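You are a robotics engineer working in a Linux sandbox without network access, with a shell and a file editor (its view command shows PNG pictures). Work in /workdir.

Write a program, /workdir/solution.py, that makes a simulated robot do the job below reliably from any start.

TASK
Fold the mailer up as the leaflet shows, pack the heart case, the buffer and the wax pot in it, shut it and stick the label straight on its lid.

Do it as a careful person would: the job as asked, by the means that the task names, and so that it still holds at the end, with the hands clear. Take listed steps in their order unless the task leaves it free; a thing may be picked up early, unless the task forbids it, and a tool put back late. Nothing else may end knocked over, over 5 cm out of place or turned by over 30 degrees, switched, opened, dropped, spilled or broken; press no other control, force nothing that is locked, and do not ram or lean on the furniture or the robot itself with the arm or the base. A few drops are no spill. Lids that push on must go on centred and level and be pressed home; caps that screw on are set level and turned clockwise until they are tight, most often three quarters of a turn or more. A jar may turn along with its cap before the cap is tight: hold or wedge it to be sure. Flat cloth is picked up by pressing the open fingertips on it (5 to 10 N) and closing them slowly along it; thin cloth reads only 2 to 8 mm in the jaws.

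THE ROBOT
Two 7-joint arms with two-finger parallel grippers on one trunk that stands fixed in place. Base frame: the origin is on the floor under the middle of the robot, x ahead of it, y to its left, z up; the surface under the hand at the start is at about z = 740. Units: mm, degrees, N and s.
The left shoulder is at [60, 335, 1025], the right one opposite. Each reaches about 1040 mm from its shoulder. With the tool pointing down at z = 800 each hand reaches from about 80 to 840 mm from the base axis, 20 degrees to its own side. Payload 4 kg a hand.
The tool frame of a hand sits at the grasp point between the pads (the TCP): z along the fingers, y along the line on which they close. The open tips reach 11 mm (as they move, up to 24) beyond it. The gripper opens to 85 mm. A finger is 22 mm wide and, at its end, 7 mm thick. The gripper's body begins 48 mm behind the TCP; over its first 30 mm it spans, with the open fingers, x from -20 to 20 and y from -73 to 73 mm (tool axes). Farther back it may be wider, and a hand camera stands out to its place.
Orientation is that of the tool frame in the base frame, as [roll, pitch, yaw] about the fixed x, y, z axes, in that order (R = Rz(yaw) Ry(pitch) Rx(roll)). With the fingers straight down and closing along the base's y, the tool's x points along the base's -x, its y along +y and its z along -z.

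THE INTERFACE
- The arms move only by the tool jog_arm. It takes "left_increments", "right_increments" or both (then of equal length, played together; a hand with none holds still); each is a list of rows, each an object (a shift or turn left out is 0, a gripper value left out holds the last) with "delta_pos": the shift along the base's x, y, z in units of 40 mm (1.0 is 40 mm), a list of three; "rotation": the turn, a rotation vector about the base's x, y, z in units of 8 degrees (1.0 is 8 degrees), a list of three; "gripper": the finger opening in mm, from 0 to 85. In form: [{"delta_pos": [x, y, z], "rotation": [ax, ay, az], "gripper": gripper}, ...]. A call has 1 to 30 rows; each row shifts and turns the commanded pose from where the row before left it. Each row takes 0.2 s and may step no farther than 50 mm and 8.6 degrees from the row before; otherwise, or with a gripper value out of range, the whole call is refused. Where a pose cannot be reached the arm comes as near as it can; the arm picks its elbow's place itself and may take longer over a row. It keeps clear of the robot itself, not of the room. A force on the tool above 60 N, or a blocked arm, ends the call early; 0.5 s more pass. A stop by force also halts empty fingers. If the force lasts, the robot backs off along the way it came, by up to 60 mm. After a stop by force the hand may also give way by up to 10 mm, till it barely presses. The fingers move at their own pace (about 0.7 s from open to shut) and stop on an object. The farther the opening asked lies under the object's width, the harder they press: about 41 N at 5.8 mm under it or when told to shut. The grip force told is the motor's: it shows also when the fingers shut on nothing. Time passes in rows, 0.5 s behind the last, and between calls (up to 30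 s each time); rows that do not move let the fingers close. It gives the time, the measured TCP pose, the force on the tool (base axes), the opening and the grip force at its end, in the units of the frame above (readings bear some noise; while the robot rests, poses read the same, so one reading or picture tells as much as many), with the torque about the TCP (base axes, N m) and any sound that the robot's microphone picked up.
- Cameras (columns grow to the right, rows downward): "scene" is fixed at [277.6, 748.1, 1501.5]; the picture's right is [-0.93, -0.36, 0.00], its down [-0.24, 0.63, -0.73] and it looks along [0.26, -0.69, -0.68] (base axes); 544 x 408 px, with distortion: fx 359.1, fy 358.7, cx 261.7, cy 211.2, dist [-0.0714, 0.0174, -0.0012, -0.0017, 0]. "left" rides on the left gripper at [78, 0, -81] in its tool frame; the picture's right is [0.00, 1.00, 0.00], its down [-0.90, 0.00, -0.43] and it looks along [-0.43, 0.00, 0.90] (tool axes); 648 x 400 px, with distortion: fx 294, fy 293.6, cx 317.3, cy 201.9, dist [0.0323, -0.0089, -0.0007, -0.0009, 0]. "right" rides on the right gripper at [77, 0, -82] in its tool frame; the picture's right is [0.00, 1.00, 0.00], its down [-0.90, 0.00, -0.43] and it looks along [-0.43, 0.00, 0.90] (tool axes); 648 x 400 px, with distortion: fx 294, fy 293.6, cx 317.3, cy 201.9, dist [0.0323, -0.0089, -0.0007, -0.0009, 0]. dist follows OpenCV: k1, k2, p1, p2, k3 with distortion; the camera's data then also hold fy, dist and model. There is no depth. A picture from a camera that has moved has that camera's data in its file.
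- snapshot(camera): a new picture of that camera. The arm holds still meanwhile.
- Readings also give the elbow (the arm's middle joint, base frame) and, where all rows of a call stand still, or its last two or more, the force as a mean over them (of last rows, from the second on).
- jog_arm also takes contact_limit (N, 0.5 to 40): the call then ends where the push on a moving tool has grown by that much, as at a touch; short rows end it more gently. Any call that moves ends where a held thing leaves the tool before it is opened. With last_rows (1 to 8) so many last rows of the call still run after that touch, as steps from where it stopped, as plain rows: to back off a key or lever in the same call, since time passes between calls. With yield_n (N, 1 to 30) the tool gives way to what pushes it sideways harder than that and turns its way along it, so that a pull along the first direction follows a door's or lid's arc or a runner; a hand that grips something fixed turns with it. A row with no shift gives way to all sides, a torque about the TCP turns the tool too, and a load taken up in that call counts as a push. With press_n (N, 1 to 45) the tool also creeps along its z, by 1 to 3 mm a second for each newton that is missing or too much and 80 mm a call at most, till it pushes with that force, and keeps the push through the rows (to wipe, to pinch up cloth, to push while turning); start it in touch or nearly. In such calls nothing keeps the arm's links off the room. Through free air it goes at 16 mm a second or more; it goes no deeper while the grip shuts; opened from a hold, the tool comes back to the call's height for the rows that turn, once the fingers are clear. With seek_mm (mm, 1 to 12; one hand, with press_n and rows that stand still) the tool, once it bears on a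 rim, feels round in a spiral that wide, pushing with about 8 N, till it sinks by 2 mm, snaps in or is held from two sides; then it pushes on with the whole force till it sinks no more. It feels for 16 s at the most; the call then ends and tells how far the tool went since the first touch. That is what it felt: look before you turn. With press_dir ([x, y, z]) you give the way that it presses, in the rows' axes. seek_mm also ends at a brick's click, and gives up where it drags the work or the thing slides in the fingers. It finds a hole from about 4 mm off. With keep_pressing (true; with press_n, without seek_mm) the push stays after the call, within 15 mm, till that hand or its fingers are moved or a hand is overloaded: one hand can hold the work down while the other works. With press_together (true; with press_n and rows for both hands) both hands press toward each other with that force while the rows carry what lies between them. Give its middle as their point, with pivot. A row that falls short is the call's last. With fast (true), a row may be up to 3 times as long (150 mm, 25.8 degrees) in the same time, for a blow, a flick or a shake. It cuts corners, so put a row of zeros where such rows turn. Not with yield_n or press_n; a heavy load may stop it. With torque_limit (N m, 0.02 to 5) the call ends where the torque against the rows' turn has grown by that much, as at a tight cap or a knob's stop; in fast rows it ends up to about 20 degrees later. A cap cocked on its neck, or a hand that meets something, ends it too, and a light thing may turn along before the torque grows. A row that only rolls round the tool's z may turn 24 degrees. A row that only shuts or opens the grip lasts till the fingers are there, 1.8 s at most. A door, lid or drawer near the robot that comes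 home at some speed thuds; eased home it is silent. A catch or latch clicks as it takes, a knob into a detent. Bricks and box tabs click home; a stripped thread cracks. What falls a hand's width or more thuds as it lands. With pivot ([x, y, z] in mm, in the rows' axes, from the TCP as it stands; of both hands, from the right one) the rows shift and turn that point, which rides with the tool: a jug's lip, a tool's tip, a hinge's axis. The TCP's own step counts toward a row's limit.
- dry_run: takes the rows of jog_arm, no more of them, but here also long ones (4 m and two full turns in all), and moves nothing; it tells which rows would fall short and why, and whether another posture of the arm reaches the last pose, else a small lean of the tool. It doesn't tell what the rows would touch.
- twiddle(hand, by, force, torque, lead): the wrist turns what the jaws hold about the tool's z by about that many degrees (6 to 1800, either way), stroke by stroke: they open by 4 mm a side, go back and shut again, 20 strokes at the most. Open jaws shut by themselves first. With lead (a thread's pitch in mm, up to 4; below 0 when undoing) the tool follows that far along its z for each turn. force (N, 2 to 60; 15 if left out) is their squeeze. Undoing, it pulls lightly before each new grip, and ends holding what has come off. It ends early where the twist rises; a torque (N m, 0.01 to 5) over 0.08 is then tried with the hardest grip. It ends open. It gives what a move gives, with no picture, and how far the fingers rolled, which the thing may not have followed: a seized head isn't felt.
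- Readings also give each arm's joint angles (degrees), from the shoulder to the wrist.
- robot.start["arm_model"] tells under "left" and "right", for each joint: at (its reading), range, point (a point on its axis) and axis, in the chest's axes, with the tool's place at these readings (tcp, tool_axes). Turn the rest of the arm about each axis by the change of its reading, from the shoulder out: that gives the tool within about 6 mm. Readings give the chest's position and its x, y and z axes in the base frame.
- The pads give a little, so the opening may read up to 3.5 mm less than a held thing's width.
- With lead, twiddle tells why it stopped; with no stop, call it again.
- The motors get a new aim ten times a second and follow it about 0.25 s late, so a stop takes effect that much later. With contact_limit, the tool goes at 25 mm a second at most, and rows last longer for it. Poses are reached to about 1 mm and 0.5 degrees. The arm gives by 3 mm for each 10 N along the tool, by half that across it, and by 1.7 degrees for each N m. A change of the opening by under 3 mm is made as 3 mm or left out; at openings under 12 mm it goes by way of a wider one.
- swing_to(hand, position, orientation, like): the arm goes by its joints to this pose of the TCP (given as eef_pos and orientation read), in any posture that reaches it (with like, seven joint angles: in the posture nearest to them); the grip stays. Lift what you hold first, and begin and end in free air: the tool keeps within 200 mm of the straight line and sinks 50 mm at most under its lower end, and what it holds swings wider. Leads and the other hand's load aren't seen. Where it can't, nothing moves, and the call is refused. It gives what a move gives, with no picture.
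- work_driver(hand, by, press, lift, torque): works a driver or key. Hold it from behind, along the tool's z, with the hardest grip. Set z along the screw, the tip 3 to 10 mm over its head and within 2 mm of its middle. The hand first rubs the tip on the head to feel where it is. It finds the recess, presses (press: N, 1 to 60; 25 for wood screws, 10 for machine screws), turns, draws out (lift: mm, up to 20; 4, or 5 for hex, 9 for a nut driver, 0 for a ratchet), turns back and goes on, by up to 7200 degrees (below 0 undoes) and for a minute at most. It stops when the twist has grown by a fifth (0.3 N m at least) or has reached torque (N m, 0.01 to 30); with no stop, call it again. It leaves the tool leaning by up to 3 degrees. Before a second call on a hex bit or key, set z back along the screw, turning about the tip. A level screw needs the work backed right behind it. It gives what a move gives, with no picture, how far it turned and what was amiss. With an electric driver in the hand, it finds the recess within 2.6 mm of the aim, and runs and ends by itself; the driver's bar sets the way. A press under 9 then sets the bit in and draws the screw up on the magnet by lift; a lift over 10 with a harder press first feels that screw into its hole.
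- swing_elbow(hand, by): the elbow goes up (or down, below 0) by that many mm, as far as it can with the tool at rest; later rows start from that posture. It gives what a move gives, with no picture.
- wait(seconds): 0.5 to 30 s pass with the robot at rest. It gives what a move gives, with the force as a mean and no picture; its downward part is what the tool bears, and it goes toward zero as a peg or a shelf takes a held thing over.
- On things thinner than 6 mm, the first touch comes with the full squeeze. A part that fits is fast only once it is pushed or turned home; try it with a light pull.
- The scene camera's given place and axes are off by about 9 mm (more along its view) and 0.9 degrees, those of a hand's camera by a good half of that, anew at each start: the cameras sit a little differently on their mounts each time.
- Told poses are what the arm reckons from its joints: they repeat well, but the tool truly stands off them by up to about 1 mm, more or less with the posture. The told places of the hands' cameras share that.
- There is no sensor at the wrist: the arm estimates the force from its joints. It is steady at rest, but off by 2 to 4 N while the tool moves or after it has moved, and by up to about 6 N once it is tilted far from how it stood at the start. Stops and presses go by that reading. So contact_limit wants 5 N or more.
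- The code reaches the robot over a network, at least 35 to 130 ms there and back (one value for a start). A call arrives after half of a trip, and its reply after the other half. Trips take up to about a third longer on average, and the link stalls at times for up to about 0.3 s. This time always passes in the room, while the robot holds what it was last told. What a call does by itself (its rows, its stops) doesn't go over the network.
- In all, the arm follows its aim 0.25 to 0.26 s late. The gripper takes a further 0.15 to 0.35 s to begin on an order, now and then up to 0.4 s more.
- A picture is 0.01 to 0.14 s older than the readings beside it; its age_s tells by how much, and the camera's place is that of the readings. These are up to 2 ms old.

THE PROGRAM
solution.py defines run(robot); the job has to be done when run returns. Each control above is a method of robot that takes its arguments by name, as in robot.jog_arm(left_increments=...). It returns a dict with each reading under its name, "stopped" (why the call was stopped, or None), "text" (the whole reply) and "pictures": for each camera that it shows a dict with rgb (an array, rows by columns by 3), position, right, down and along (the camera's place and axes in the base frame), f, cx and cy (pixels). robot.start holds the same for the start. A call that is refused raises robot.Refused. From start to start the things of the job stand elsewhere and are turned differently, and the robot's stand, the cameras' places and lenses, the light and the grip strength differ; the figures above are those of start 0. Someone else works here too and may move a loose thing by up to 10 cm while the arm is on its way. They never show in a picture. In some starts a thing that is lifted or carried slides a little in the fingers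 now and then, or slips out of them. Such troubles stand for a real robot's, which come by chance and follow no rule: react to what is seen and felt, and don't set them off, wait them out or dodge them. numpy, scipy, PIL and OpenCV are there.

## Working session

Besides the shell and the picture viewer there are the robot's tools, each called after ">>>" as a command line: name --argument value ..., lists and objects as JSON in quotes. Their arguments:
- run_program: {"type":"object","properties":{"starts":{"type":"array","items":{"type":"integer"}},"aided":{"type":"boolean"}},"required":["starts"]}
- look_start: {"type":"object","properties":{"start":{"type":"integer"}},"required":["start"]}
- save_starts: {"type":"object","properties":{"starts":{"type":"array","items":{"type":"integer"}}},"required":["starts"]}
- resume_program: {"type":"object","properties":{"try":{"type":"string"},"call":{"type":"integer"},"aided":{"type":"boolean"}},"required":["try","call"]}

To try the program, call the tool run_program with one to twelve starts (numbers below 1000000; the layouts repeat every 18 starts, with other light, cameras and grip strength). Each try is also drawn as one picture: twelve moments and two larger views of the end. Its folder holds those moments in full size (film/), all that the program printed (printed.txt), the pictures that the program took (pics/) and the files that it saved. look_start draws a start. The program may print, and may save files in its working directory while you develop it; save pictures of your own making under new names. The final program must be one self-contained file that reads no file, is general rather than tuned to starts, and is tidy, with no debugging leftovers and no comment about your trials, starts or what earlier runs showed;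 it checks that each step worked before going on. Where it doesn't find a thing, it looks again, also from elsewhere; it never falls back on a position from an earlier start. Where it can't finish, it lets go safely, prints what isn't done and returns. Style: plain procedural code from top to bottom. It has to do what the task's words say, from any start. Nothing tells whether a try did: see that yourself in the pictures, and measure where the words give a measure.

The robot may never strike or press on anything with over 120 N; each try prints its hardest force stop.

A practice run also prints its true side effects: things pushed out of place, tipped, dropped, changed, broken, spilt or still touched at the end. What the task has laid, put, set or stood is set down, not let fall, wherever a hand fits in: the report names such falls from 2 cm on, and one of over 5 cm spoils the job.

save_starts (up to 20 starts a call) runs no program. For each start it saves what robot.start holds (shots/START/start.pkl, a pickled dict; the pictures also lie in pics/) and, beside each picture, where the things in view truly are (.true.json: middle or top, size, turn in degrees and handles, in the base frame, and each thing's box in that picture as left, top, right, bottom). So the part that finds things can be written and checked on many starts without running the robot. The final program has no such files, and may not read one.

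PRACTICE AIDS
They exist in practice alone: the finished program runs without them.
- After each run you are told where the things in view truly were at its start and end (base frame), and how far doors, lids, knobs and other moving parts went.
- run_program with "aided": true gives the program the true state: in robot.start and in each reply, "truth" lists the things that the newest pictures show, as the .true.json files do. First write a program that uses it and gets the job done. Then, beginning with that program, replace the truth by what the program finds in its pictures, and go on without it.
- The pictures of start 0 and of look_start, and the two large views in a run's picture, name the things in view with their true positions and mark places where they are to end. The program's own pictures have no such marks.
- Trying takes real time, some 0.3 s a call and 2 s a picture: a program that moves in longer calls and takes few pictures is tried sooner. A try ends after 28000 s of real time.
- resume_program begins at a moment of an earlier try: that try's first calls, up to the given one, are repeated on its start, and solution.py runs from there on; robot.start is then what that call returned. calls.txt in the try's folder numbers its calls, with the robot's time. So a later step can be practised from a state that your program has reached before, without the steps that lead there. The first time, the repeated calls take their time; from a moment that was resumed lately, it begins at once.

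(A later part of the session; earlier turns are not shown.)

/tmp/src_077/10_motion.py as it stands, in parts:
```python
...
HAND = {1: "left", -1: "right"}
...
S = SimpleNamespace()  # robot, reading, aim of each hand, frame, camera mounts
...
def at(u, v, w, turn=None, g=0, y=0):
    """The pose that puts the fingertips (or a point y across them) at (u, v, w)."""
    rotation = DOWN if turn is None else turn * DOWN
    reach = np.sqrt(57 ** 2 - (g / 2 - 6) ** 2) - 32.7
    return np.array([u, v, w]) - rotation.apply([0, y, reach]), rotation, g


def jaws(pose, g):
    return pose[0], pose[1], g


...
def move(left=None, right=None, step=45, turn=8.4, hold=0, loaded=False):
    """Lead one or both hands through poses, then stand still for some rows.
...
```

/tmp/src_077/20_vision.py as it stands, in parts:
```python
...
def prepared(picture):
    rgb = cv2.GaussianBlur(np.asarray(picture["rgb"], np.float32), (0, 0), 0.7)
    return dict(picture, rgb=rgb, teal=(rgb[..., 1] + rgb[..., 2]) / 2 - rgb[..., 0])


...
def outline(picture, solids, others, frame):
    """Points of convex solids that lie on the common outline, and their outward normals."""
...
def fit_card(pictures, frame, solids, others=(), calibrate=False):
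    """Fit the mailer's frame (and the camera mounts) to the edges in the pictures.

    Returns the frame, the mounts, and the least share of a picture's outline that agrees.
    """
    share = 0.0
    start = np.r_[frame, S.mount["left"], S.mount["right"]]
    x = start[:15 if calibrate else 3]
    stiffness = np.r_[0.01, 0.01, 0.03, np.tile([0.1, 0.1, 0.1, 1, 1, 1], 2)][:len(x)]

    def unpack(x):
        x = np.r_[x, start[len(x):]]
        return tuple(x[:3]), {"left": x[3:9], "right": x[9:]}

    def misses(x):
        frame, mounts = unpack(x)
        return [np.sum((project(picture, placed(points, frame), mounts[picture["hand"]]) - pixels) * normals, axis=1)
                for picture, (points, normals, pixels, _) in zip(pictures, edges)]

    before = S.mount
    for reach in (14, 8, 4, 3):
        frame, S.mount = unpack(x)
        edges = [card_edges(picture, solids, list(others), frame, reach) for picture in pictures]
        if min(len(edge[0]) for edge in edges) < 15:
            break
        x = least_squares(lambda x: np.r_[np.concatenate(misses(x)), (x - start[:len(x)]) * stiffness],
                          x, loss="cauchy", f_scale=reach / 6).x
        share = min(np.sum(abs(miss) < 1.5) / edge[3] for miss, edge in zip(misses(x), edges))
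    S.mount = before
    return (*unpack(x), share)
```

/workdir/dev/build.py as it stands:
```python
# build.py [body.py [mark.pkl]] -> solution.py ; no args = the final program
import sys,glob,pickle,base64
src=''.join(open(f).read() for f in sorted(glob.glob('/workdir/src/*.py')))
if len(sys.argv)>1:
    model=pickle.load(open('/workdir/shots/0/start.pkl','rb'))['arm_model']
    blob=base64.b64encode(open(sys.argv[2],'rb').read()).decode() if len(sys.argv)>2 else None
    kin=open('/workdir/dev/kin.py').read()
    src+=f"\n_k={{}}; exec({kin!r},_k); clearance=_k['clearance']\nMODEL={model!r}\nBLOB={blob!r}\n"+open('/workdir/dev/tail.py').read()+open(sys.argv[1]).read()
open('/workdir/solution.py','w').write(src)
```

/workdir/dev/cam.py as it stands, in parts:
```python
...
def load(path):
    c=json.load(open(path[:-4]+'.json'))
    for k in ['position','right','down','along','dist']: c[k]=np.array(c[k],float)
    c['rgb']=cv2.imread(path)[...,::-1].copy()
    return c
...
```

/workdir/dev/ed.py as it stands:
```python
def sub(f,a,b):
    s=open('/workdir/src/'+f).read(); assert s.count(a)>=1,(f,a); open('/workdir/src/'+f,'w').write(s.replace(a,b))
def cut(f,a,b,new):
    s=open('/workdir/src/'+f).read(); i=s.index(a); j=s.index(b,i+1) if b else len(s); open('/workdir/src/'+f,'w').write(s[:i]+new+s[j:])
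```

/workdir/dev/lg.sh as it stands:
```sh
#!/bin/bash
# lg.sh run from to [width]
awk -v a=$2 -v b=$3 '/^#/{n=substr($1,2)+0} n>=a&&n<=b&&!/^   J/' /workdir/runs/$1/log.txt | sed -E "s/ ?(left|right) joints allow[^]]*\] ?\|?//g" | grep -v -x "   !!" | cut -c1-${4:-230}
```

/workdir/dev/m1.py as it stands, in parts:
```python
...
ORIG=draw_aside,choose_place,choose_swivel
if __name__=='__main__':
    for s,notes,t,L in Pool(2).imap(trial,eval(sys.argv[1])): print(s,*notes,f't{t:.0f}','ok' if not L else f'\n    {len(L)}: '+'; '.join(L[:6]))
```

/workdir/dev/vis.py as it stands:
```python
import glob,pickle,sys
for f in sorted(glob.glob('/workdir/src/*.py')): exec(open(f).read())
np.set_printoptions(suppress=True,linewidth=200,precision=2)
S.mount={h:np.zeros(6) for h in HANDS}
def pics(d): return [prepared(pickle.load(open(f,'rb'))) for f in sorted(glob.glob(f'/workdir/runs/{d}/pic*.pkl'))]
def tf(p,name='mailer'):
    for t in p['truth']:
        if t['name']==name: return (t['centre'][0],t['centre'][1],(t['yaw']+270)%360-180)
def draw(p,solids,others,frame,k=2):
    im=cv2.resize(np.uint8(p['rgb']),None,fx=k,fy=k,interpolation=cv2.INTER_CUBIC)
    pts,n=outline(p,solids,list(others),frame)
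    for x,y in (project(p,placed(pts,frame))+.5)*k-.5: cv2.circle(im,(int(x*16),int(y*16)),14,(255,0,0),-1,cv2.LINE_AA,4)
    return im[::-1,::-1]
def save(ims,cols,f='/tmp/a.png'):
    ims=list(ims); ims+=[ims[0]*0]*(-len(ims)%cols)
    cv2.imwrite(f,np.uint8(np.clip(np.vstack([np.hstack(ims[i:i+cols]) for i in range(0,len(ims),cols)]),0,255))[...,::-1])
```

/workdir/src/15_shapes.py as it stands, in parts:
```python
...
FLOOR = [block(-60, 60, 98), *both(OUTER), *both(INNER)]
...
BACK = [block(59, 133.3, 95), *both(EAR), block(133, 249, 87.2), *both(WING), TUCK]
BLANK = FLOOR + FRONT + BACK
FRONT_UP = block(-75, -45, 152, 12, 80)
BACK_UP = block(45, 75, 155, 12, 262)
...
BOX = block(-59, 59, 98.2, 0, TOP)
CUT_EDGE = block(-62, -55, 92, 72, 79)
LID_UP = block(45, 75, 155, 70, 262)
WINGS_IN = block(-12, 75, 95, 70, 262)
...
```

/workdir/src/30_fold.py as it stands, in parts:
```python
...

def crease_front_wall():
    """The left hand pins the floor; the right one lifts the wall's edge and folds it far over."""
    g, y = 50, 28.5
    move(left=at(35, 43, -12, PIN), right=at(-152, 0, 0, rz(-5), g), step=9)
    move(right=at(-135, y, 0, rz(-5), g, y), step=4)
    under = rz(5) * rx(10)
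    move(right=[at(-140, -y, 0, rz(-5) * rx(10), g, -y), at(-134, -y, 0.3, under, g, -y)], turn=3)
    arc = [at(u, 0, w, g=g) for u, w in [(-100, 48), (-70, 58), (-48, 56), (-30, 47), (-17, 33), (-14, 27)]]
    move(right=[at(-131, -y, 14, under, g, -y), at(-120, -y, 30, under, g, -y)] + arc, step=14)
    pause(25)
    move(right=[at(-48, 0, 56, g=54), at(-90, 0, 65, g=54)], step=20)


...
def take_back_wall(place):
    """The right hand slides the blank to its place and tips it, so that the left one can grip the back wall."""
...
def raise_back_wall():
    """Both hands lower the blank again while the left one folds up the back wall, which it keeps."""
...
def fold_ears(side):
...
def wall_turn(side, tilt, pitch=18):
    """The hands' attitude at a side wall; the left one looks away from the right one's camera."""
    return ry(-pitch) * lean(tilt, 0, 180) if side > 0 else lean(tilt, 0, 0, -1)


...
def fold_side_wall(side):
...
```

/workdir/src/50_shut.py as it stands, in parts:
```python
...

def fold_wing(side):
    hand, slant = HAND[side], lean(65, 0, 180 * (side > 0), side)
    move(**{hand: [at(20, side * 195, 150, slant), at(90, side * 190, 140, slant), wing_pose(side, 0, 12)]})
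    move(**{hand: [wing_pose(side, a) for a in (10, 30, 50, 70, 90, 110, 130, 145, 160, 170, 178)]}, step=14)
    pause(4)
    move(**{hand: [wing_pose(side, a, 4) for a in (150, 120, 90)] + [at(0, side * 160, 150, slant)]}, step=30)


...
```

```bash
cd /workdir; sed -i 's/pause(25)/pause(20)/' src/30_fold.py; cat > /tmp/b.py <<'E'
def latch_side_wall(side):
    def pose(w, g):
        return jaws(at(-12, side * 94.5, w, wall_turn(side, 0), 6), g)
    for depth, g in [(-5, 6), (3, 12), (-16, 12), (-16, 6), (5, 6), (6, 12), (-16, 12), (-16, 6), (8, 6), (8.5, 12)]:
        latched = S.clicks > 1
        move(**{HAND[side]: pose((0.5 if side > 0 else -9.5) - depth, g)}, step=5, hold=2 * (depth > 0))
        if latched and g > 6:
            break
    return True
def rest():
    fold_side_wall(-1)
E
cat dev/t2.py /tmp/b.py > /tmp/body.py; python dev/build.py /tmp/body.py runs/078_start20/mark_fold_side_wall4.pkl
```

```text
(no output)
```

>>> resume_program --try "078_start20" --call 47 --aided true

```text
start 20: the program crashed; ended at 108 s after 8 calls; force stops 0; side effects: pk box front is still touched; pk box right front ear is still touched; picture: runs/081_start20/film.png
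truly, at the start (base frame, mm): mailer middle [528.0, -87.0, 742.0], turned -125.0 degrees; heart case middle [661.0, 343.0, 748.0], turned -104.0 degrees; mailer inside top [532.0, -89.0, 743.0], turned -125.0 degrees; buffer middle [494.0, 338.0, 748.0], turned 61.0 degrees; wax pot middle [576.0, 239.0, 748.0], turned -113.0 degrees; label middle [596.0, -393.0, 815.0], turned -104.0 degrees; mailer right back ear middle [537.0, -241.0, 742.0], turned to -0.0 degrees (shut 90.0, open 0.0); mailer right outer wall middle [451.0, -199.0, 742.0], turned to -0.0 degrees (shut 90.0, open 0.0); mailer right wall top middle [427.0, -232.0, 741.0], turned to 0.0 degrees (shut 90.0, open 0.0); mailer right inner wall middle [405.0, -266.0, 741.0], turned to 0.0 degrees (shut 90.0, open 0.0); mailer left front ear middle [519.0, 67.0, 741.0], turned to 0.0 degrees (shut 90.0, open 0.0); mailer back wall middle [608.0, -142.0, 742.0], turned to 0.0 degrees (shut 90.0, open 0.0); mailer right lid wing middle [620.0, -291.0, 741.0], turned to -0.0 degrees (shut 90.0, open 0.0); mailer right front ear middle [381.0, -133.0, 742.0], turned to -0.0 degrees (shut 90.0, open 0.0); label feeder middle [632.0, -402.0, 777.0], turned -104.0 degrees; mailer left inner wall middle [652.0, 91.0, 742.0], turned to 0.0 degrees (shut 90.0, open 0.0)
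truly, at the end (base frame, mm): mailer middle [541.0, 69.0, 747.0], turned -91.0 degrees; heart case middle [661.0, 343.0, 748.0], turned -104.0 degrees; buffer middle [498.0, 366.0, 748.0], turned 76.0 degrees; wax pot middle [696.0, 223.0, 748.0], turned -108.0 degrees; label middle [596.0, -393.0, 815.0], turned -104.0 degrees; mailer right front ear middle [475.0, -53.0, 776.0], turned to -9.0 degrees (shut 90.0, open 0.0); mailer front wall middle [481.0, 68.0, 783.0], turned to 89.3 degrees (shut 90.0, open 0.0); mailer left outer wall middle [543.0, 205.0, 753.0], turned to -1.3 degrees (shut 90.0, open 0.0); mailer right outer wall middle [539.0, -67.0, 743.0], turned to 4.1 degrees (shut 90.0, open 0.0); mailer left front ear middle [477.0, 189.0, 788.0], turned to -13.2 degrees (shut 90.0, open 0.0); mailer right wall top middle [538.0, -108.0, 744.0], turned to 0.7 degrees (shut 90.0, open 0.0); mailer back wall middle [638.0, 68.0, 748.0], turned to 0.1 degrees (shut 90.0, open 0.0); mailer left back ear middle [638.0, 188.0, 761.0], turned to 14.0 degrees (shut 90.0, open 0.0); mailer right inner wall middle [538.0, -148.0, 746.0], turned to 0.8 degrees (shut 90.0, open 0.0); mailer left wall top middle [544.0, 246.0, 754.0], turned to 0.0 degrees (shut 90.0, open 0.0); mailer left inner wall middle [544.0, 286.0, 755.0], turned to -0.0 degrees (shut 90.0, open 0.0)
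truly, parts that move: mailer right back ear turns from 90 (shut) to 0 (open) degrees: -0 at the start, -0 to 1.2 on the way, 1.2 at the end; mailer right outer wall turns from 90 (shut) to 0 (open) degrees: -0 at the start, -0 to 5.7 on the way, 4.1 at the end; mailer right wall top turns from 90 (shut) to 0 (open) degrees: 0 at the start, -0.2 to 2.4 on the way, 0.7 at the end; mailer right inner wall turns from 90 (shut) to 0 (open) degrees: 0 at the start, 0 to 1.2 on the way, 0.8 at the end; mailer left front ear turns from 90 (shut) to 0 (open) degrees: 0 at the start, -29.1 to 0 on the way, -13.2 at the end; mailer back wall turns from 90 (shut) to 0 (open) degrees: 0 at the start, -0.1 to 1.3 on the way, 0.1 at the end; mailer right lid wing turns from 90 (shut) to 0 (open) degrees: -0 at the start, -0 to 0.3 on the way, 0.3 at the end; mailer right front ear turns from 90 (shut) to 0 (open) degrees: -0 at the start, -29.1 to -0 on the way, -9 at the end
Traceback (most recent call last):
  File "solution.py", line 1421, in run
    if BLOB: restore(robot,BLOB); rest()
                                  ~~~~^^
  File "solution.py", line 1433, in rest
    fold_side_wall(-1)
    ~~~~~~~~~~~~~~^^^^
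  File "solution.py", line 1398, in g
    D.k+=1; mark(f'{name}{D.k}'); return f(*a,**k)
                                         ~^^^^^^^^
  File "solution.py", line 730, in fold_side_wall
    if double_side_wall(side) and latch_side_wall(side):
       ~~~~~~~~~~~~~~~~^^^^^^
  File "solution.py", line 702, in double_side_wall
    move(**{hand: [astride_pose(side, -4, 45, 76), astride_pose(side, -10, 41, 74), astride_pose(side, -15, 37)]})
    ~~~~^^^^^^^^^^^^^^^^^^^^^^^^^^^^^^^^^^^^^^^^^^^^^^^^^^^^^^^^^^^^^^^^^^^^^^^^^^^^^^^^^^^^^^^^^^^^^^^^^^^^^^^^^^
  File "solution.py", line 173, in move
    raise Trouble(f"the {hand} hand did not get to its place")
<run_path>.Trouble: the right hand did not get to its place
```

```bash
cd /workdir; dev/lg.sh 081_start20 57 90 200 | sed -E 's/_side_wall//; s/ \|\[[^]]*\][^ ]* / /'
```

```text
(no output)
```

```bash
cd /workdir; dev/lg.sh 081_start20 0 90 230 | head -14; sed -n '1,3p;28,50p' runs/081_start20/calls.txt | cut -c1-150; echo; sed -n '28,50p' runs/078_start20/calls.txt | cut -c1-150
```

```text
MARK fold_side_wall1 47
#48 t98 double_side_wall: L[59.0,90.4,62.5] g0.0 F[0,0,4] R[-12.2,-274.1,15.3] g0.0 F[-1,0,2] |[542,68,741]-1/0 fw=87 lbe=14 lfe=-13 rfe=-10
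#49 t99 double_side_wall: R[-13.4,-226.7,16.0] g0.0 F[-1,-1,1] |[542,68,741]-1/0 
#50 t100 double_side_wall: L[58.7,79.7,51.2] g0.0 F[-1,-2,4] R[-13.1,-217.7,35.6] g0.0 F[0,-1,0] |[542,68,741]-1/0 
#51 t102 double_side_wall: R[-12.3,-91.8,121.9] g0.0 F[-1,0,0] |[542,68,741]-1/0 
#52 t104 double_side_wall: R[-11.9,-82.7,74.0] g62.3 F[-1,0,2] |[542,68,741]-1/0 
#53 t105 double_side_wall: R[-11.6,-76.3,66.3] g51.3 F[-1,4,12] |[541,68,752]-1/6 rfe=-8 row=6
#54 t107 double_side_wall: R[-7.7,-77.3,58.2] g40.3 F[0,-1,3] |[541,69,747]-1/3 fw=89 row=3
   !! stopped in row 3 (right hand): the held thing left the tool; the commanded pose is now the measured one
#55 t108 double_side_wall: L[58.0,80.3,52.9] g0.0 F[-1,-3,1] R[-7.2,-77.6,56.4] g43.2 F[-3,4,48] |[541,69,747]-1/3 
1 2.6 s swing_to
2 5.4 s swing_to
3 5.5 s snapshot
28 55.8 s jog_arm
29 55.9 s snapshot
30 57.7 s jog_arm
31 59.1 s jog_arm
32 59.9 s jog_arm
33 61.9 s jog_arm
34 64.0 s jog_arm
35 65.2 s jog_arm
36 66.6 s jog_arm
37 70.8 s jog_arm
38 71.6 s jog_arm
39 73.6 s jog_arm
40 76.4 s jog_arm
41 76.5 s snapshot
42 79.2 s jog_arm
43 85.0 s jog_arm
44 86.8 s jog_arm
45 88.4 s jog_arm
46 94.2 s jog_arm
47 96.0 s jog_arm
48 97.6 s jog_arm
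49 98.6 s jog_arm
50 99.8 s jog_arm

28 55.8 s jog_arm
29 55.9 s snapshot
30 57.7 s jog_arm
31 59.1 s jog_arm
32 59.9 s jog_arm
33 61.9 s jog_arm
34 63.7 s jog_arm
35 64.9 s jog_arm
36 66.5 s jog_arm
37 70.7 s jog_arm
38 71.5 s jog_arm
39 72.9 s jog_arm
40 75.7 s jog_arm
41 75.8 s snapshot
42 78.5 s jog_arm
43 84.3 s jog_arm
44 86.1 s jog_arm
45 87.7 s jog_arm
46 93.5 s jog_arm
47 95.3 s jog_arm
48 96.9 s jog_arm
49 97.9 s jog_arm
50 99.1 s jog_arm
```

View /workdir/runs/081_start20/film.png

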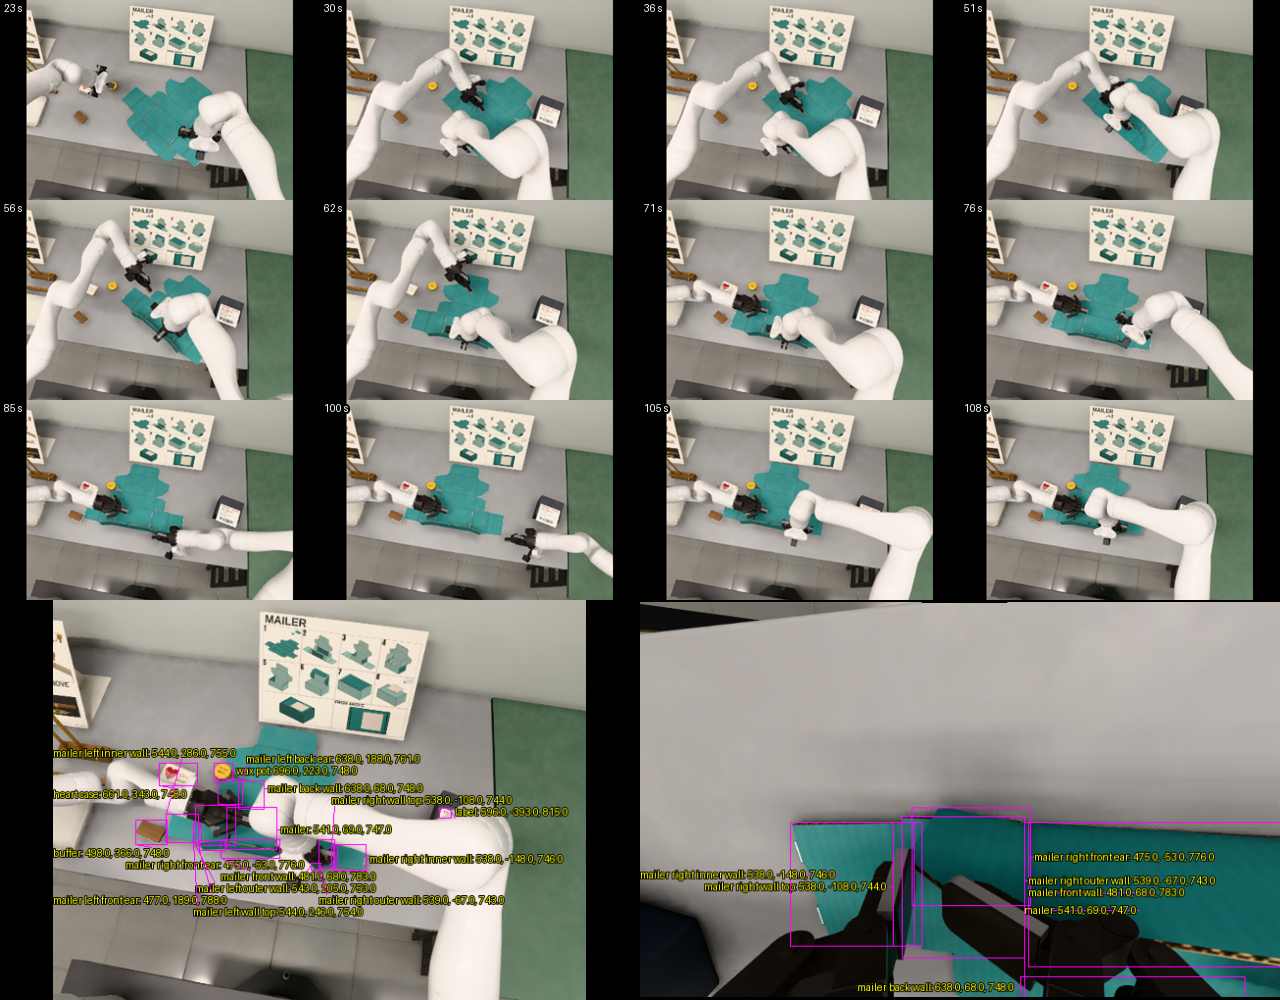

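```bash
cd /workdir; grep choose_place runs/078_start20/log.txt; python - <<'E'
s=open('/tmp/b.py').read()
s=s[:s.index('def rest')]+'''def rest():
    take_back_wall((483.2,17,-4)); raise_back_wall(); fold_ears(-1); fold_side_wall(-1)
'''
open('/tmp/b.py','w').write(s)
E
cat dev/t2.py /tmp/b.py > /tmp/body.py; python dev/build.py /tmp/body.py runs/078_start20/mark_fold_walls3.pkl
```

```text
   choose_place [483.9  17.   -4. ]
```

>>> resume_program --try "078_start20" --call 31 --aided true

```text
start 20: the program ran to its end; ended at 115 s after 30 calls; force stops 0; side effects: pk box back is still touched; pk box left back ear is still touched; pk box right side is still touched; pk box right roll is still touched; picture: runs/082_start20/film.png
truly, at the start (base frame, mm): mailer middle [528.0, -87.0, 742.0], turned -125.0 degrees; heart case middle [661.0, 343.0, 748.0], turned -104.0 degrees; mailer inside top [532.0, -89.0, 743.0], turned -125.0 degrees; buffer middle [494.0, 338.0, 748.0], turned 61.0 degrees; wax pot middle [576.0, 239.0, 748.0], turned -113.0 degrees; label middle [596.0, -393.0, 815.0], turned -104.0 degrees; mailer right back ear middle [537.0, -241.0, 742.0], turned to -0.0 degrees (shut 90.0, open 0.0); mailer right outer wall middle [451.0, -199.0, 742.0], turned to -0.0 degrees (shut 90.0, open 0.0); mailer right wall top middle [427.0, -232.0, 741.0], turned to 0.0 degrees (shut 90.0, open 0.0); mailer right inner wall middle [405.0, -266.0, 741.0], turned to 0.0 degrees (shut 90.0, open 0.0); mailer left front ear middle [519.0, 67.0, 741.0], turned to 0.0 degrees (shut 90.0, open 0.0); mailer back wall middle [608.0, -142.0, 742.0], turned to 0.0 degrees (shut 90.0, open 0.0); mailer right lid wing middle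 [620.0, -291.0, 741.0], turned to -0.0 degrees (shut 90.0, open 0.0); mailer right front ear middle [381.0, -133.0, 742.0], turned to -0.0 degrees (shut 90.0, open 0.0); label feeder middle [632.0, -402.0, 777.0], turned -104.0 degrees; mailer left inner wall middle [652.0, 91.0, 742.0], turned to 0.0 degrees (shut 90.0, open 0.0)
truly, at the end (base frame, mm): mailer middle [482.0, 18.0, 741.0], turned -94.0 degrees; heart case middle [661.0, 343.0, 748.0], turned -104.0 degrees; mailer inside top [486.0, 18.0, 743.0], turned -94.0 degrees; buffer middle [494.0, 338.0, 748.0], turned 61.0 degrees; wax pot middle [695.0, 215.0, 748.0], turned -113.0 degrees; label middle [596.0, -393.0, 815.0], turned -104.0 degrees; mailer right inner wall middle [475.0, -73.0, 779.0], turned to 87.8 degrees (shut 90.0, open 0.0); mailer right outer wall middle [475.0, -80.0, 779.0], turned to 90.3 degrees (shut 90.0, open 0.0); mailer right front ear middle [441.0, -74.0, 779.0], turned to 90.0 degrees (shut 90.0, open 0.0); mailer left back ear middle [550.0, 135.0, 778.0], turned to 0.6 degrees (shut 90.0, open 0.0); mailer right wall top middle [475.0, -76.0, 816.0], turned to 92.6 degrees (shut 90.0, open 0.0); mailer left lid wing middle [551.0, 128.0, 874.0], turned to 0.2 degrees (shut 90.0, open 0.0); mailer left outer wall middle [493.0, 154.0, 742.0], turned to 0.3 degrees (shut 90.0, open 0.0); mailer back wall middle [541.0, 14.0, 779.0], turned to 89.8 degrees (shut 90.0, open 0.0); mailer front wall middle [422.0, 23.0, 779.0], turned to 87.6 degrees (shut 90.0, open 0.0); mailer left wall top middle [496.0, 194.0, 742.0], turned to 1.1 degrees (shut 90.0, open 0.0)
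truly, parts that move: mailer right back ear turns from 90 (shut) to 0 (open) degrees: -0 at the start, -1 to 159.5 on the way, 90 at the end; mailer right outer wall turns from 90 (shut) to 0 (open) degrees: -0 at the start, -0.2 to 90.4 on the way, 90.3 at the end; mailer right wall top turns from 90 (shut) to 0 (open) degrees: 0 at the start, -0.2 to 92.6 on the way, 92.6 at the end; mailer right inner wall turns from 90 (shut) to 0 (open) degrees: 0 at the start, 0 to 111.9 on the way, 87.8 at the end; mailer left front ear turns from 90 (shut) to 0 (open) degrees: 0 at the start, -29.1 to 0 on the way, -13.2 at the end; mailer back wall turns from 90 (shut) to 0 (open) degrees: 0 at the start, 0 to 89.9 on the way, 89.8 at the end; mailer right lid wing turns from 90 (shut) to 0 (open) degrees: -0 at the start, -0.9 to 1.3 on the way, -0.8 at the end; mailer right front ear turns from 90 (shut) to 0 (open) degrees: -0 at the start, -29.1 to 152.4 on the way, 90 at the end
```

```bash
cd /workdir; dev/lg.sh 082_start20 32 38 200 | cut -c1-180; dev/lg.sh 082_start20 55 90 200 | sed -E 's/_side_wall//; s/ \|\[[^]]*\][^ ]* / /'
```

```text
#32 t60 take_back_wall: L[46.6,128.2,119.7] g0.0 F[1,-3,0] R[-58.4,-29.5,43.6] g2.9 F[1,-1,-1] |[533,-89,743]-32/1 fw=89 lfe=-13 rfe=-13
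#33 t62 take_back_wall: R[-58.3,-29.5,41.8] g2.9 F[0,-1,2] |[484,16,742]-4/0 
#34 t64 take_back_wall: L[136.0,149.0,92.3] g36.0 F[-1,-2,2] R[-57.9,-46.7,74.8] g2.9 F[-2,0,0] |[484,10,785]-4/17 row=8 rwt=4
#35 t65 take_back_wall: L[114.6,70.3,68.1] g36.0 F[1,-1,4] |[484,9,784]-4/17 
#36 t66 take_back_wall: L[114.2,69.3,67.4] g2.9 F[1,-1,3] |[484,9,785]-4/17 
#37 t71 raise_back_wall: L[59.1,80.4,56.8] g3.2 F[3,1,4] R[-59.3,-29.6,42.3] g2.9 F[-3,-2,1] |[483,17,742]-4/1 bw=89 row=0
#38 t72 raise_back_wall: L[59.3,80.2,55.6] g3.2 F[2,2,10] |[483,17,742]-4/0 
#55 t108 double: R[-12.3,-92.9,31.1] g27.3 F[-1,-1,1] rbe=92 riw=90 rwt=78
#56 t109 double: R[-12.3,-92.7,31.7] g19.7 F[1,0,1] rbe=90 rfe=90 riw=108 rwt=71
#57 t110 double: R[-12.7,-93.3,32.1] g15.7 F[0,0,-1] rwt=69
#58 t110 double: R[-12.6,-94.0,32.9] g9.9 F[0,-1,0] riw=111
#59 t112 double: 
#60 t114 latch: R[-9.7,-93.8,6.0] g9.6 F[-2,-6,23] fw=87 riw=100 rwt=80
   !! heard: click, click
#61 t115 latch: R[-9.6,-92.2,4.7] g11.9 F[-3,-6,35] riw=88 rwt=93
```

```bash
cd /workdir; dev/lg.sh 078_start47 201 232 190 | sed -E 's/ g([0-9]+)\.[0-9]/ g\1/g'; ls runs/078_start47/pic2*
```

```text
#201 pic right refit
   fit [532.7 122.8   7.6] 0.57 (526.0, 123.0, 7.0)
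   fit [524.6 121.6   7.5] 0.68 (526.0, 123.0, 7.0)
#202 pic right lid_is_shut
MARK stick_label14 202
#203 t376 look_closely: R[137.4,-381.7,187.5] g85 F[0,1,1] |[526,123,741]7/0 bw=91
#204 pic right look_closely
   find label [ 782.9 -228.8  -26.3] ([782.0, -228.0, 815.0], -116.0, 0)
   choose_swivel 0
#205 t380 peel_label: R[166.5,-315.8,87.9] g31 F[0,0,-3] |[526,123,741]7/0 
#206 t381 peel_label: R[199.5,-338.5,79.6] g31 F[-1,0,-3] |[526,123,741]7/0 
#207 t383 peel_label: R[200.1,-339.0,80.1] g0 F[0,-1,-2] |[526,123,741]7/0  l[201,-380,82]-124/0
#208 t385 peel_label: R[204.4,-341.6,84.9] g0 F[1,0,-4] |[526,123,741]7/0  l[201,-384,89]-124/0
#209 t389 peel_label: R[227.7,-358.6,210.1] g0 F[1,0,-2] |[526,123,741]7/0  l[217,-390,183]-127/67
#210 pic left refit
   fit [525.8 121.7   7.5] 0.65 (526.0, 123.0, 7.0)
   fit [526.2 121.8   7.4] 0.94 (526.0, 123.0, 7.0)
MARK lay_label15 210
#211 t392 lay_label: L[9.8,71.7,90.9] g0 F[1,-1,-1] R[15.0,13.9,159.2] g0 F[-1,1,0] |[526,123,741]7/0  l[23,-18,133]-94/65
#212 t393 lay_label: L[9.5,73.8,80.4] g0 F[-2,-3,16] |[526,123,741]7/0 
#213 t398 lay_label: R[-22.0,14.6,86.3] g0 F[-1,2,0] |[526,123,741]7/0  l[4,-18,89]-89/3
#214 t400 lay_label: L[34.4,11.2,82.0] g0 F[-2,-2,16] |[526,123,741]7/0 
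#215 t401 lay_label: R[-24.6,14.7,88.9] g12 F[-1,2,-1] |[526,123,741]7/0 
#216 t403 lay_label: R[-37.0,14.9,103.6] g12 F[0,2,-2] |[526,123,741]7/0  l[1,-18,80]-89/6
#217 t404 lay_label: R[-60.3,14.5,129.2] g12 F[3,-1,-1] |[526,123,741]7/0  l[1,-18,76]-89/2
#218 t407 lay_label: L[9.5,74.2,80.4] g0 F[-2,-3,15] |[526,123,741]7/0 
#219 t410 smooth_label: R[1.8,-19.5,89.7] g0 F[1,1,0] |[526,123,741]7/0 
#220 t412 smooth_label: R[1.4,-19.1,86.9] g0 F[0,0,-2] |[526,123,741]7/0 
#221 t414 smooth_label: R[2.4,13.0,86.9] g0 F[1,1,-1] |[526,123,741]7/0 
#222 t417 smooth_label: R[32.4,13.7,86.8] g0 F[1,1,-2] |[526,123,741]7/0 
#223 t419 smooth_label: R[32.0,-19.9,86.5] g0 F[0,0,-3] |[526,123,741]7/0 
#224 t422 smooth_label: R[31.8,-52.6,86.6] g0 F[2,1,-2] |[526,123,741]7/0 
#225 t424 smooth_label: R[2.4,-52.4,86.6] g0 F[1,1,-1] |[526,123,741]7/0 
#226 t427 smooth_label: R[-28.4,13.7,86.7] g0 F[0,1,0] |[526,123,741]7/0 
#227 t430 smooth_label: R[-28.7,-19.7,87.0] g0 F[1,1,-1] |[526,123,741]7/0 
#228 t432 smooth_label: R[-28.5,-52.1,86.4] g0 F[0,1,-2] |[526,123,741]7/0 
#229 t433 smooth_label: L[9.7,76.7,102.6] g0 F[1,-1,-1] R[-1.0,-19.0,129.3] g0 F[2,0,-2] |[526,125,741]8/0 
#230 t434 smooth_label: L[20.0,150.2,199.7] g84 F[1,-1,0] |[526,125,741]8/0 
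#231 t436 look_closely: R[-41.4,-48.5,195.0] g85 F[1,1,-2] |[526,125,741]8/0 
#232 pic right look_closely
   find label [538.4 107.2  10.4] ([536.0, 107.0, 816.0], -80.0, 2)
runs/078_start47/pic201.pkl
runs/078_start47/pic202.pkl
runs/078_start47/pic204.pkl
runs/078_start47/pic210.pkl
runs/078_start47/pic232.pkl
```

```bash
cd /workdir; cat > /tmp/f.py <<'E'
import re,glob,collections,numpy as np
R=collections.defaultdict(list)
for d in sorted(glob.glob('/workdir/runs/07[4678]_*')):
    L=[l for l in open(d+'/log.txt') if not l.startswith(('   J','   !!','MARK'))]; who=''
    for i,l in enumerate(L):
        m=re.match(r'#(\d+) t\d+ (\w+):',l)
        if m: who=m[2]
        m=re.match(r'#(\d+) pic (\w+) refit',l)
        if m:
            fs=[]
            for k in L[i+1:i+3]:
                f=re.match(r'   fit \[(.*)\] (\S+) \((.*)\)',k)
                if not f: break
                e=np.array(f[1].split(),float)-eval(f[3]); fs.append((np.hypot(*e[:2]),e[2],float(f[2])))
            R[who,m[2]].append((d[-11:].replace('start',''),m[1],fs))
for k,v in R.items():
    e=np.array([f[2][0] for f in v]); print(k,len(v),'err med %.1f max %.1f'%(np.median(e[:,0]),e[:,0].max()),'share min %.2f med %.2f'%(e[:,2].min(),np.median(e[:,2])))
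    print('     ','; '.join(f"{n}#{c} "+'>'.join('%.1f/%.1f/%.2f'%x for x in fs) for n,c,fs in v if max(x[0] for x in fs)>3.5 or fs[0][2]<0.6))
E
python /tmp/f.py; cat > /tmp/v.py <<'E'
exec(open('/workdir/dev/vis.py').read())
ims=[]
for n in (201,210):
    p=prepared(pickle.load(open(f'/workdir/runs/078_start47/pic{n:03d}.pkl','rb'))); S.mount=p['mount']; print(p['frame'])
    ims.append(draw(p,[BOX],[CUT_EDGE],(525,122,7.4),1))
save(ims,2)
E
python /tmp/v.py
```

```text
('raise_front_wall', 'right') 50 err med 1.2 max 4.7 share min 0.90 med 0.97
      076_32#53 4.7/0.8/1.00
('raise_front_wall', 'left') 25 err med 2.0 max 4.5 share min 0.60 med 0.93
      074_27#27 4.1/-0.1/0.81>3.7/0.1/0.85; 076_35#21 3.8/0.2/0.67>3.7/0.3/0.68; 076_38#21 3.6/-0.2/0.68>3.2/-0.1/0.69; 077_19#31 3.7/-0.5/0.95; 078_20#21 4.5/-0.1/0.60>4.2/0.0/0.61; 078_30#15 3.5/0.1/0.71>6.2/-1.0/0.76
('raise_back_wall', 'right') 24 err med 2.8 max 4.1 share min 0.60 med 0.76
      074_29#49 3.6/0.5/0.76>3.6/0.5/0.77; 076_35#41 3.8/0.0/0.77>3.8/0.0/0.78; 077_19#51 4.1/0.3/0.83>4.1/0.3/0.84; 077_21#72 3.6/0.7/0.78>3.5/0.5/0.81; 077_22#41 3.7/0.3/0.67>3.8/0.3/0.67; 078_47#49 3.6/1.0/0.82>3.6/1.0/0.83; 078_53#41 3.7/0.5/0.60>3.7/0.4/0.64
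('carry', 'left') 70 err med 1.2 max 2.9 share min 0.70 med 0.98
      078_47#143 0.4/0.4/0.70>161.6/90.4/0.71
('packed', 'left') 48 err med 1.3 max 3.1 share min 0.74 med 0.96
      076_34#140 1.8/0.0/0.84>55.4/0.0/0.88; 076_34#150 1.5/0.0/0.83>59.4/0.0/0.84
('steady_box', 'right') 48 err med 1.0 max 2.6 share min 0.85 med 0.91
      
('lid_is_shut', 'right') 23 err med 1.9 max 10.0 share min 0.56 med 0.94
      074_24#194 8.9/0.1/0.56>1.8/-0.1/0.95; 074_25#212 6.5/0.0/0.62>1.7/-0.2/0.94; 074_27#198 6.1/-0.4/0.64>1.7/-0.5/0.95; 076_34#192 7.2/0.4/0.63>2.0/0.4/0.97; 076_38#197 10.0/0.0/0.63>0.9/-0.3/0.98; 078_41#197 8.3/0.7/0.62>1.0/0.5/0.99; 078_47#201 6.7/0.6/0.57>2.0/0.5/0.68; 078_58#194 9.5/0.0/0.59>0.9/-0.3/0.96
('peel_label', 'left') 23 err med 1.0 max 2.6 share min 0.59 med 0.67
      077_28#209 1.8/-0.7/0.59>2.2/-0.7/0.89
(np.float64(530.3995336009264), 121, 8)
(np.float64(532.7100578908987), np.float64(122.76837508141567), np.float64(7.550145222023807))
```

View /tmp/a.png

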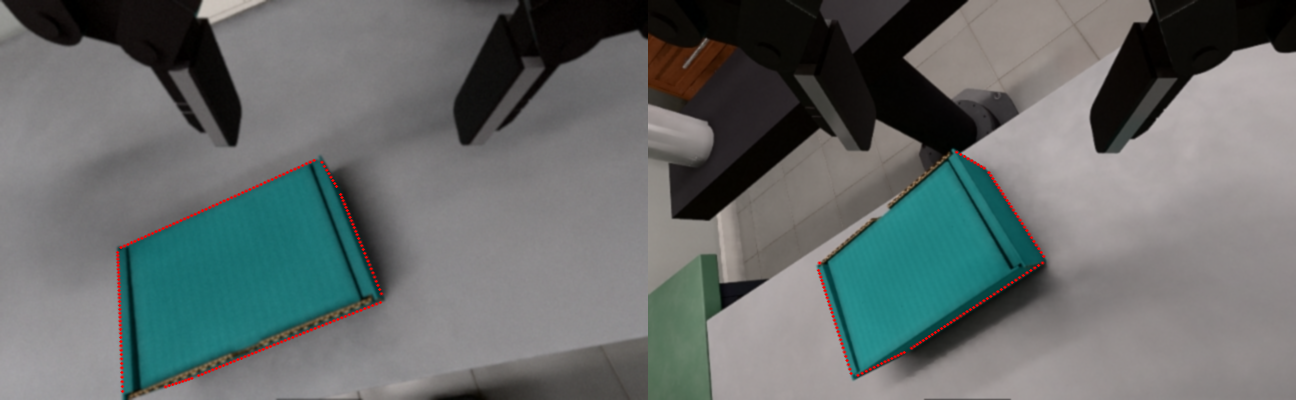

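```bash
cd /workdir; cat > /tmp/e.py <<'E'
exec(open('/workdir/dev/ed.py').read())
sub('20_vision.py','''    Returns the frame, the mounts, and the least share of a picture's outline that agrees.
    """
    share = 0.0
''','''    Returns the frame, the mounts, the least share of a picture's outline that agrees, and a score
    that also grows with the length of that outline.
    """
    share = score = 0.0
''')
sub('20_vision.py','''        share = min(np.sum(abs(miss) < 1.5) / edge[3] for miss, edge in zip(misses(x), edges))
    S.mount = before
    return (*unpack(x), share)
''','''        agreeing = np.array([np.sum(abs(miss) < 1.5) for miss in misses(x)])
        share = min(agreeing / [edge[3] for edge in edges])
        score = share * agreeing.sum()
    S.mount = before
    return (*unpack(x), share, score)
''')
E
python /tmp/e.py; cat > /tmp/g.py <<'E'
exec(open('/workdir/dev/vis.py').read())
from multiprocessing import Pool
import time
MOD={('raise_front_wall','right'):None,('raise_front_wall','left'):(BLANK,[]),('raise_back_wall','right'):(FLOOR,[FRONT_UP,BACK_UP]),('carry','left'):([BOX],[LID_UP]),('packed','left'):([BOX],[LID_UP]),('steady_box','right'):None,('lid_is_shut','right'):([BOX],[CUT_EDGE]),('peel_label','left'):([BOX],[CUT_EDGE])}
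J=[]
for d in sorted(glob.glob('/workdir/runs/07[4678]_*')):
    L=[l for l in open(d+'/log.txt') if not l.startswith(('   J','   !!','MARK'))]; who=''; hist=[]
    for i,l in enumerate(L):
        m=re.match(r'#(\d+) t\d+ (\w+):',l)
        if m: who=m[2]; hist.append(who); ln=l
        m=re.match(r'#(\d+) pic (\w+) refit',l)
        if m:
            f=re.match(r'   fit \[(.*)\] (\S+) \((.*)\)',L[i+1]); k=(who,m[2]); mod=MOD[k]
            if k==('raise_front_wall','right'): mod=(FLOOR+BACK,[FRONT_UP]) if hist[-2]=='crease_front_wall' else (BLANK,[])
            if who=='steady_box': mod=([BOX],[WINGS_IN] if 'fold_wing' in hist else [LID_UP])
            J.append((d,int(m[1]),k,mod,eval(f[3])))
def job(j):
    d,n,k,mod,T=j; p=prepared(pickle.load(open(f'{d}/pic{n:03d}.pkl','rb'))); S.mount=p['mount']; out=[]
    for o in [(0,0,0)]+[tuple(x) for x in np.mgrid[-28:29:14,-28:29:14,0:1].reshape(3,-1).T if x.any()]+[(7,0,0),(-7,0,0)]:
        f,_,sh,sc=fit_card([p],np.add(p['frame'],o),*mod); out.append((*o,*np.subtract(f,T),sh,sc))
    return d[-11:],n,k,np.array(out)
if __name__=='__main__':
    t=time.time(); R=Pool(2).map(job,J); pickle.dump(R,open('/tmp/fits.pkl','wb')); print(len(R),time.time()-t)
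E
timeout 570 python /tmp/g.py
```

```text
311 236.79763102531433
```

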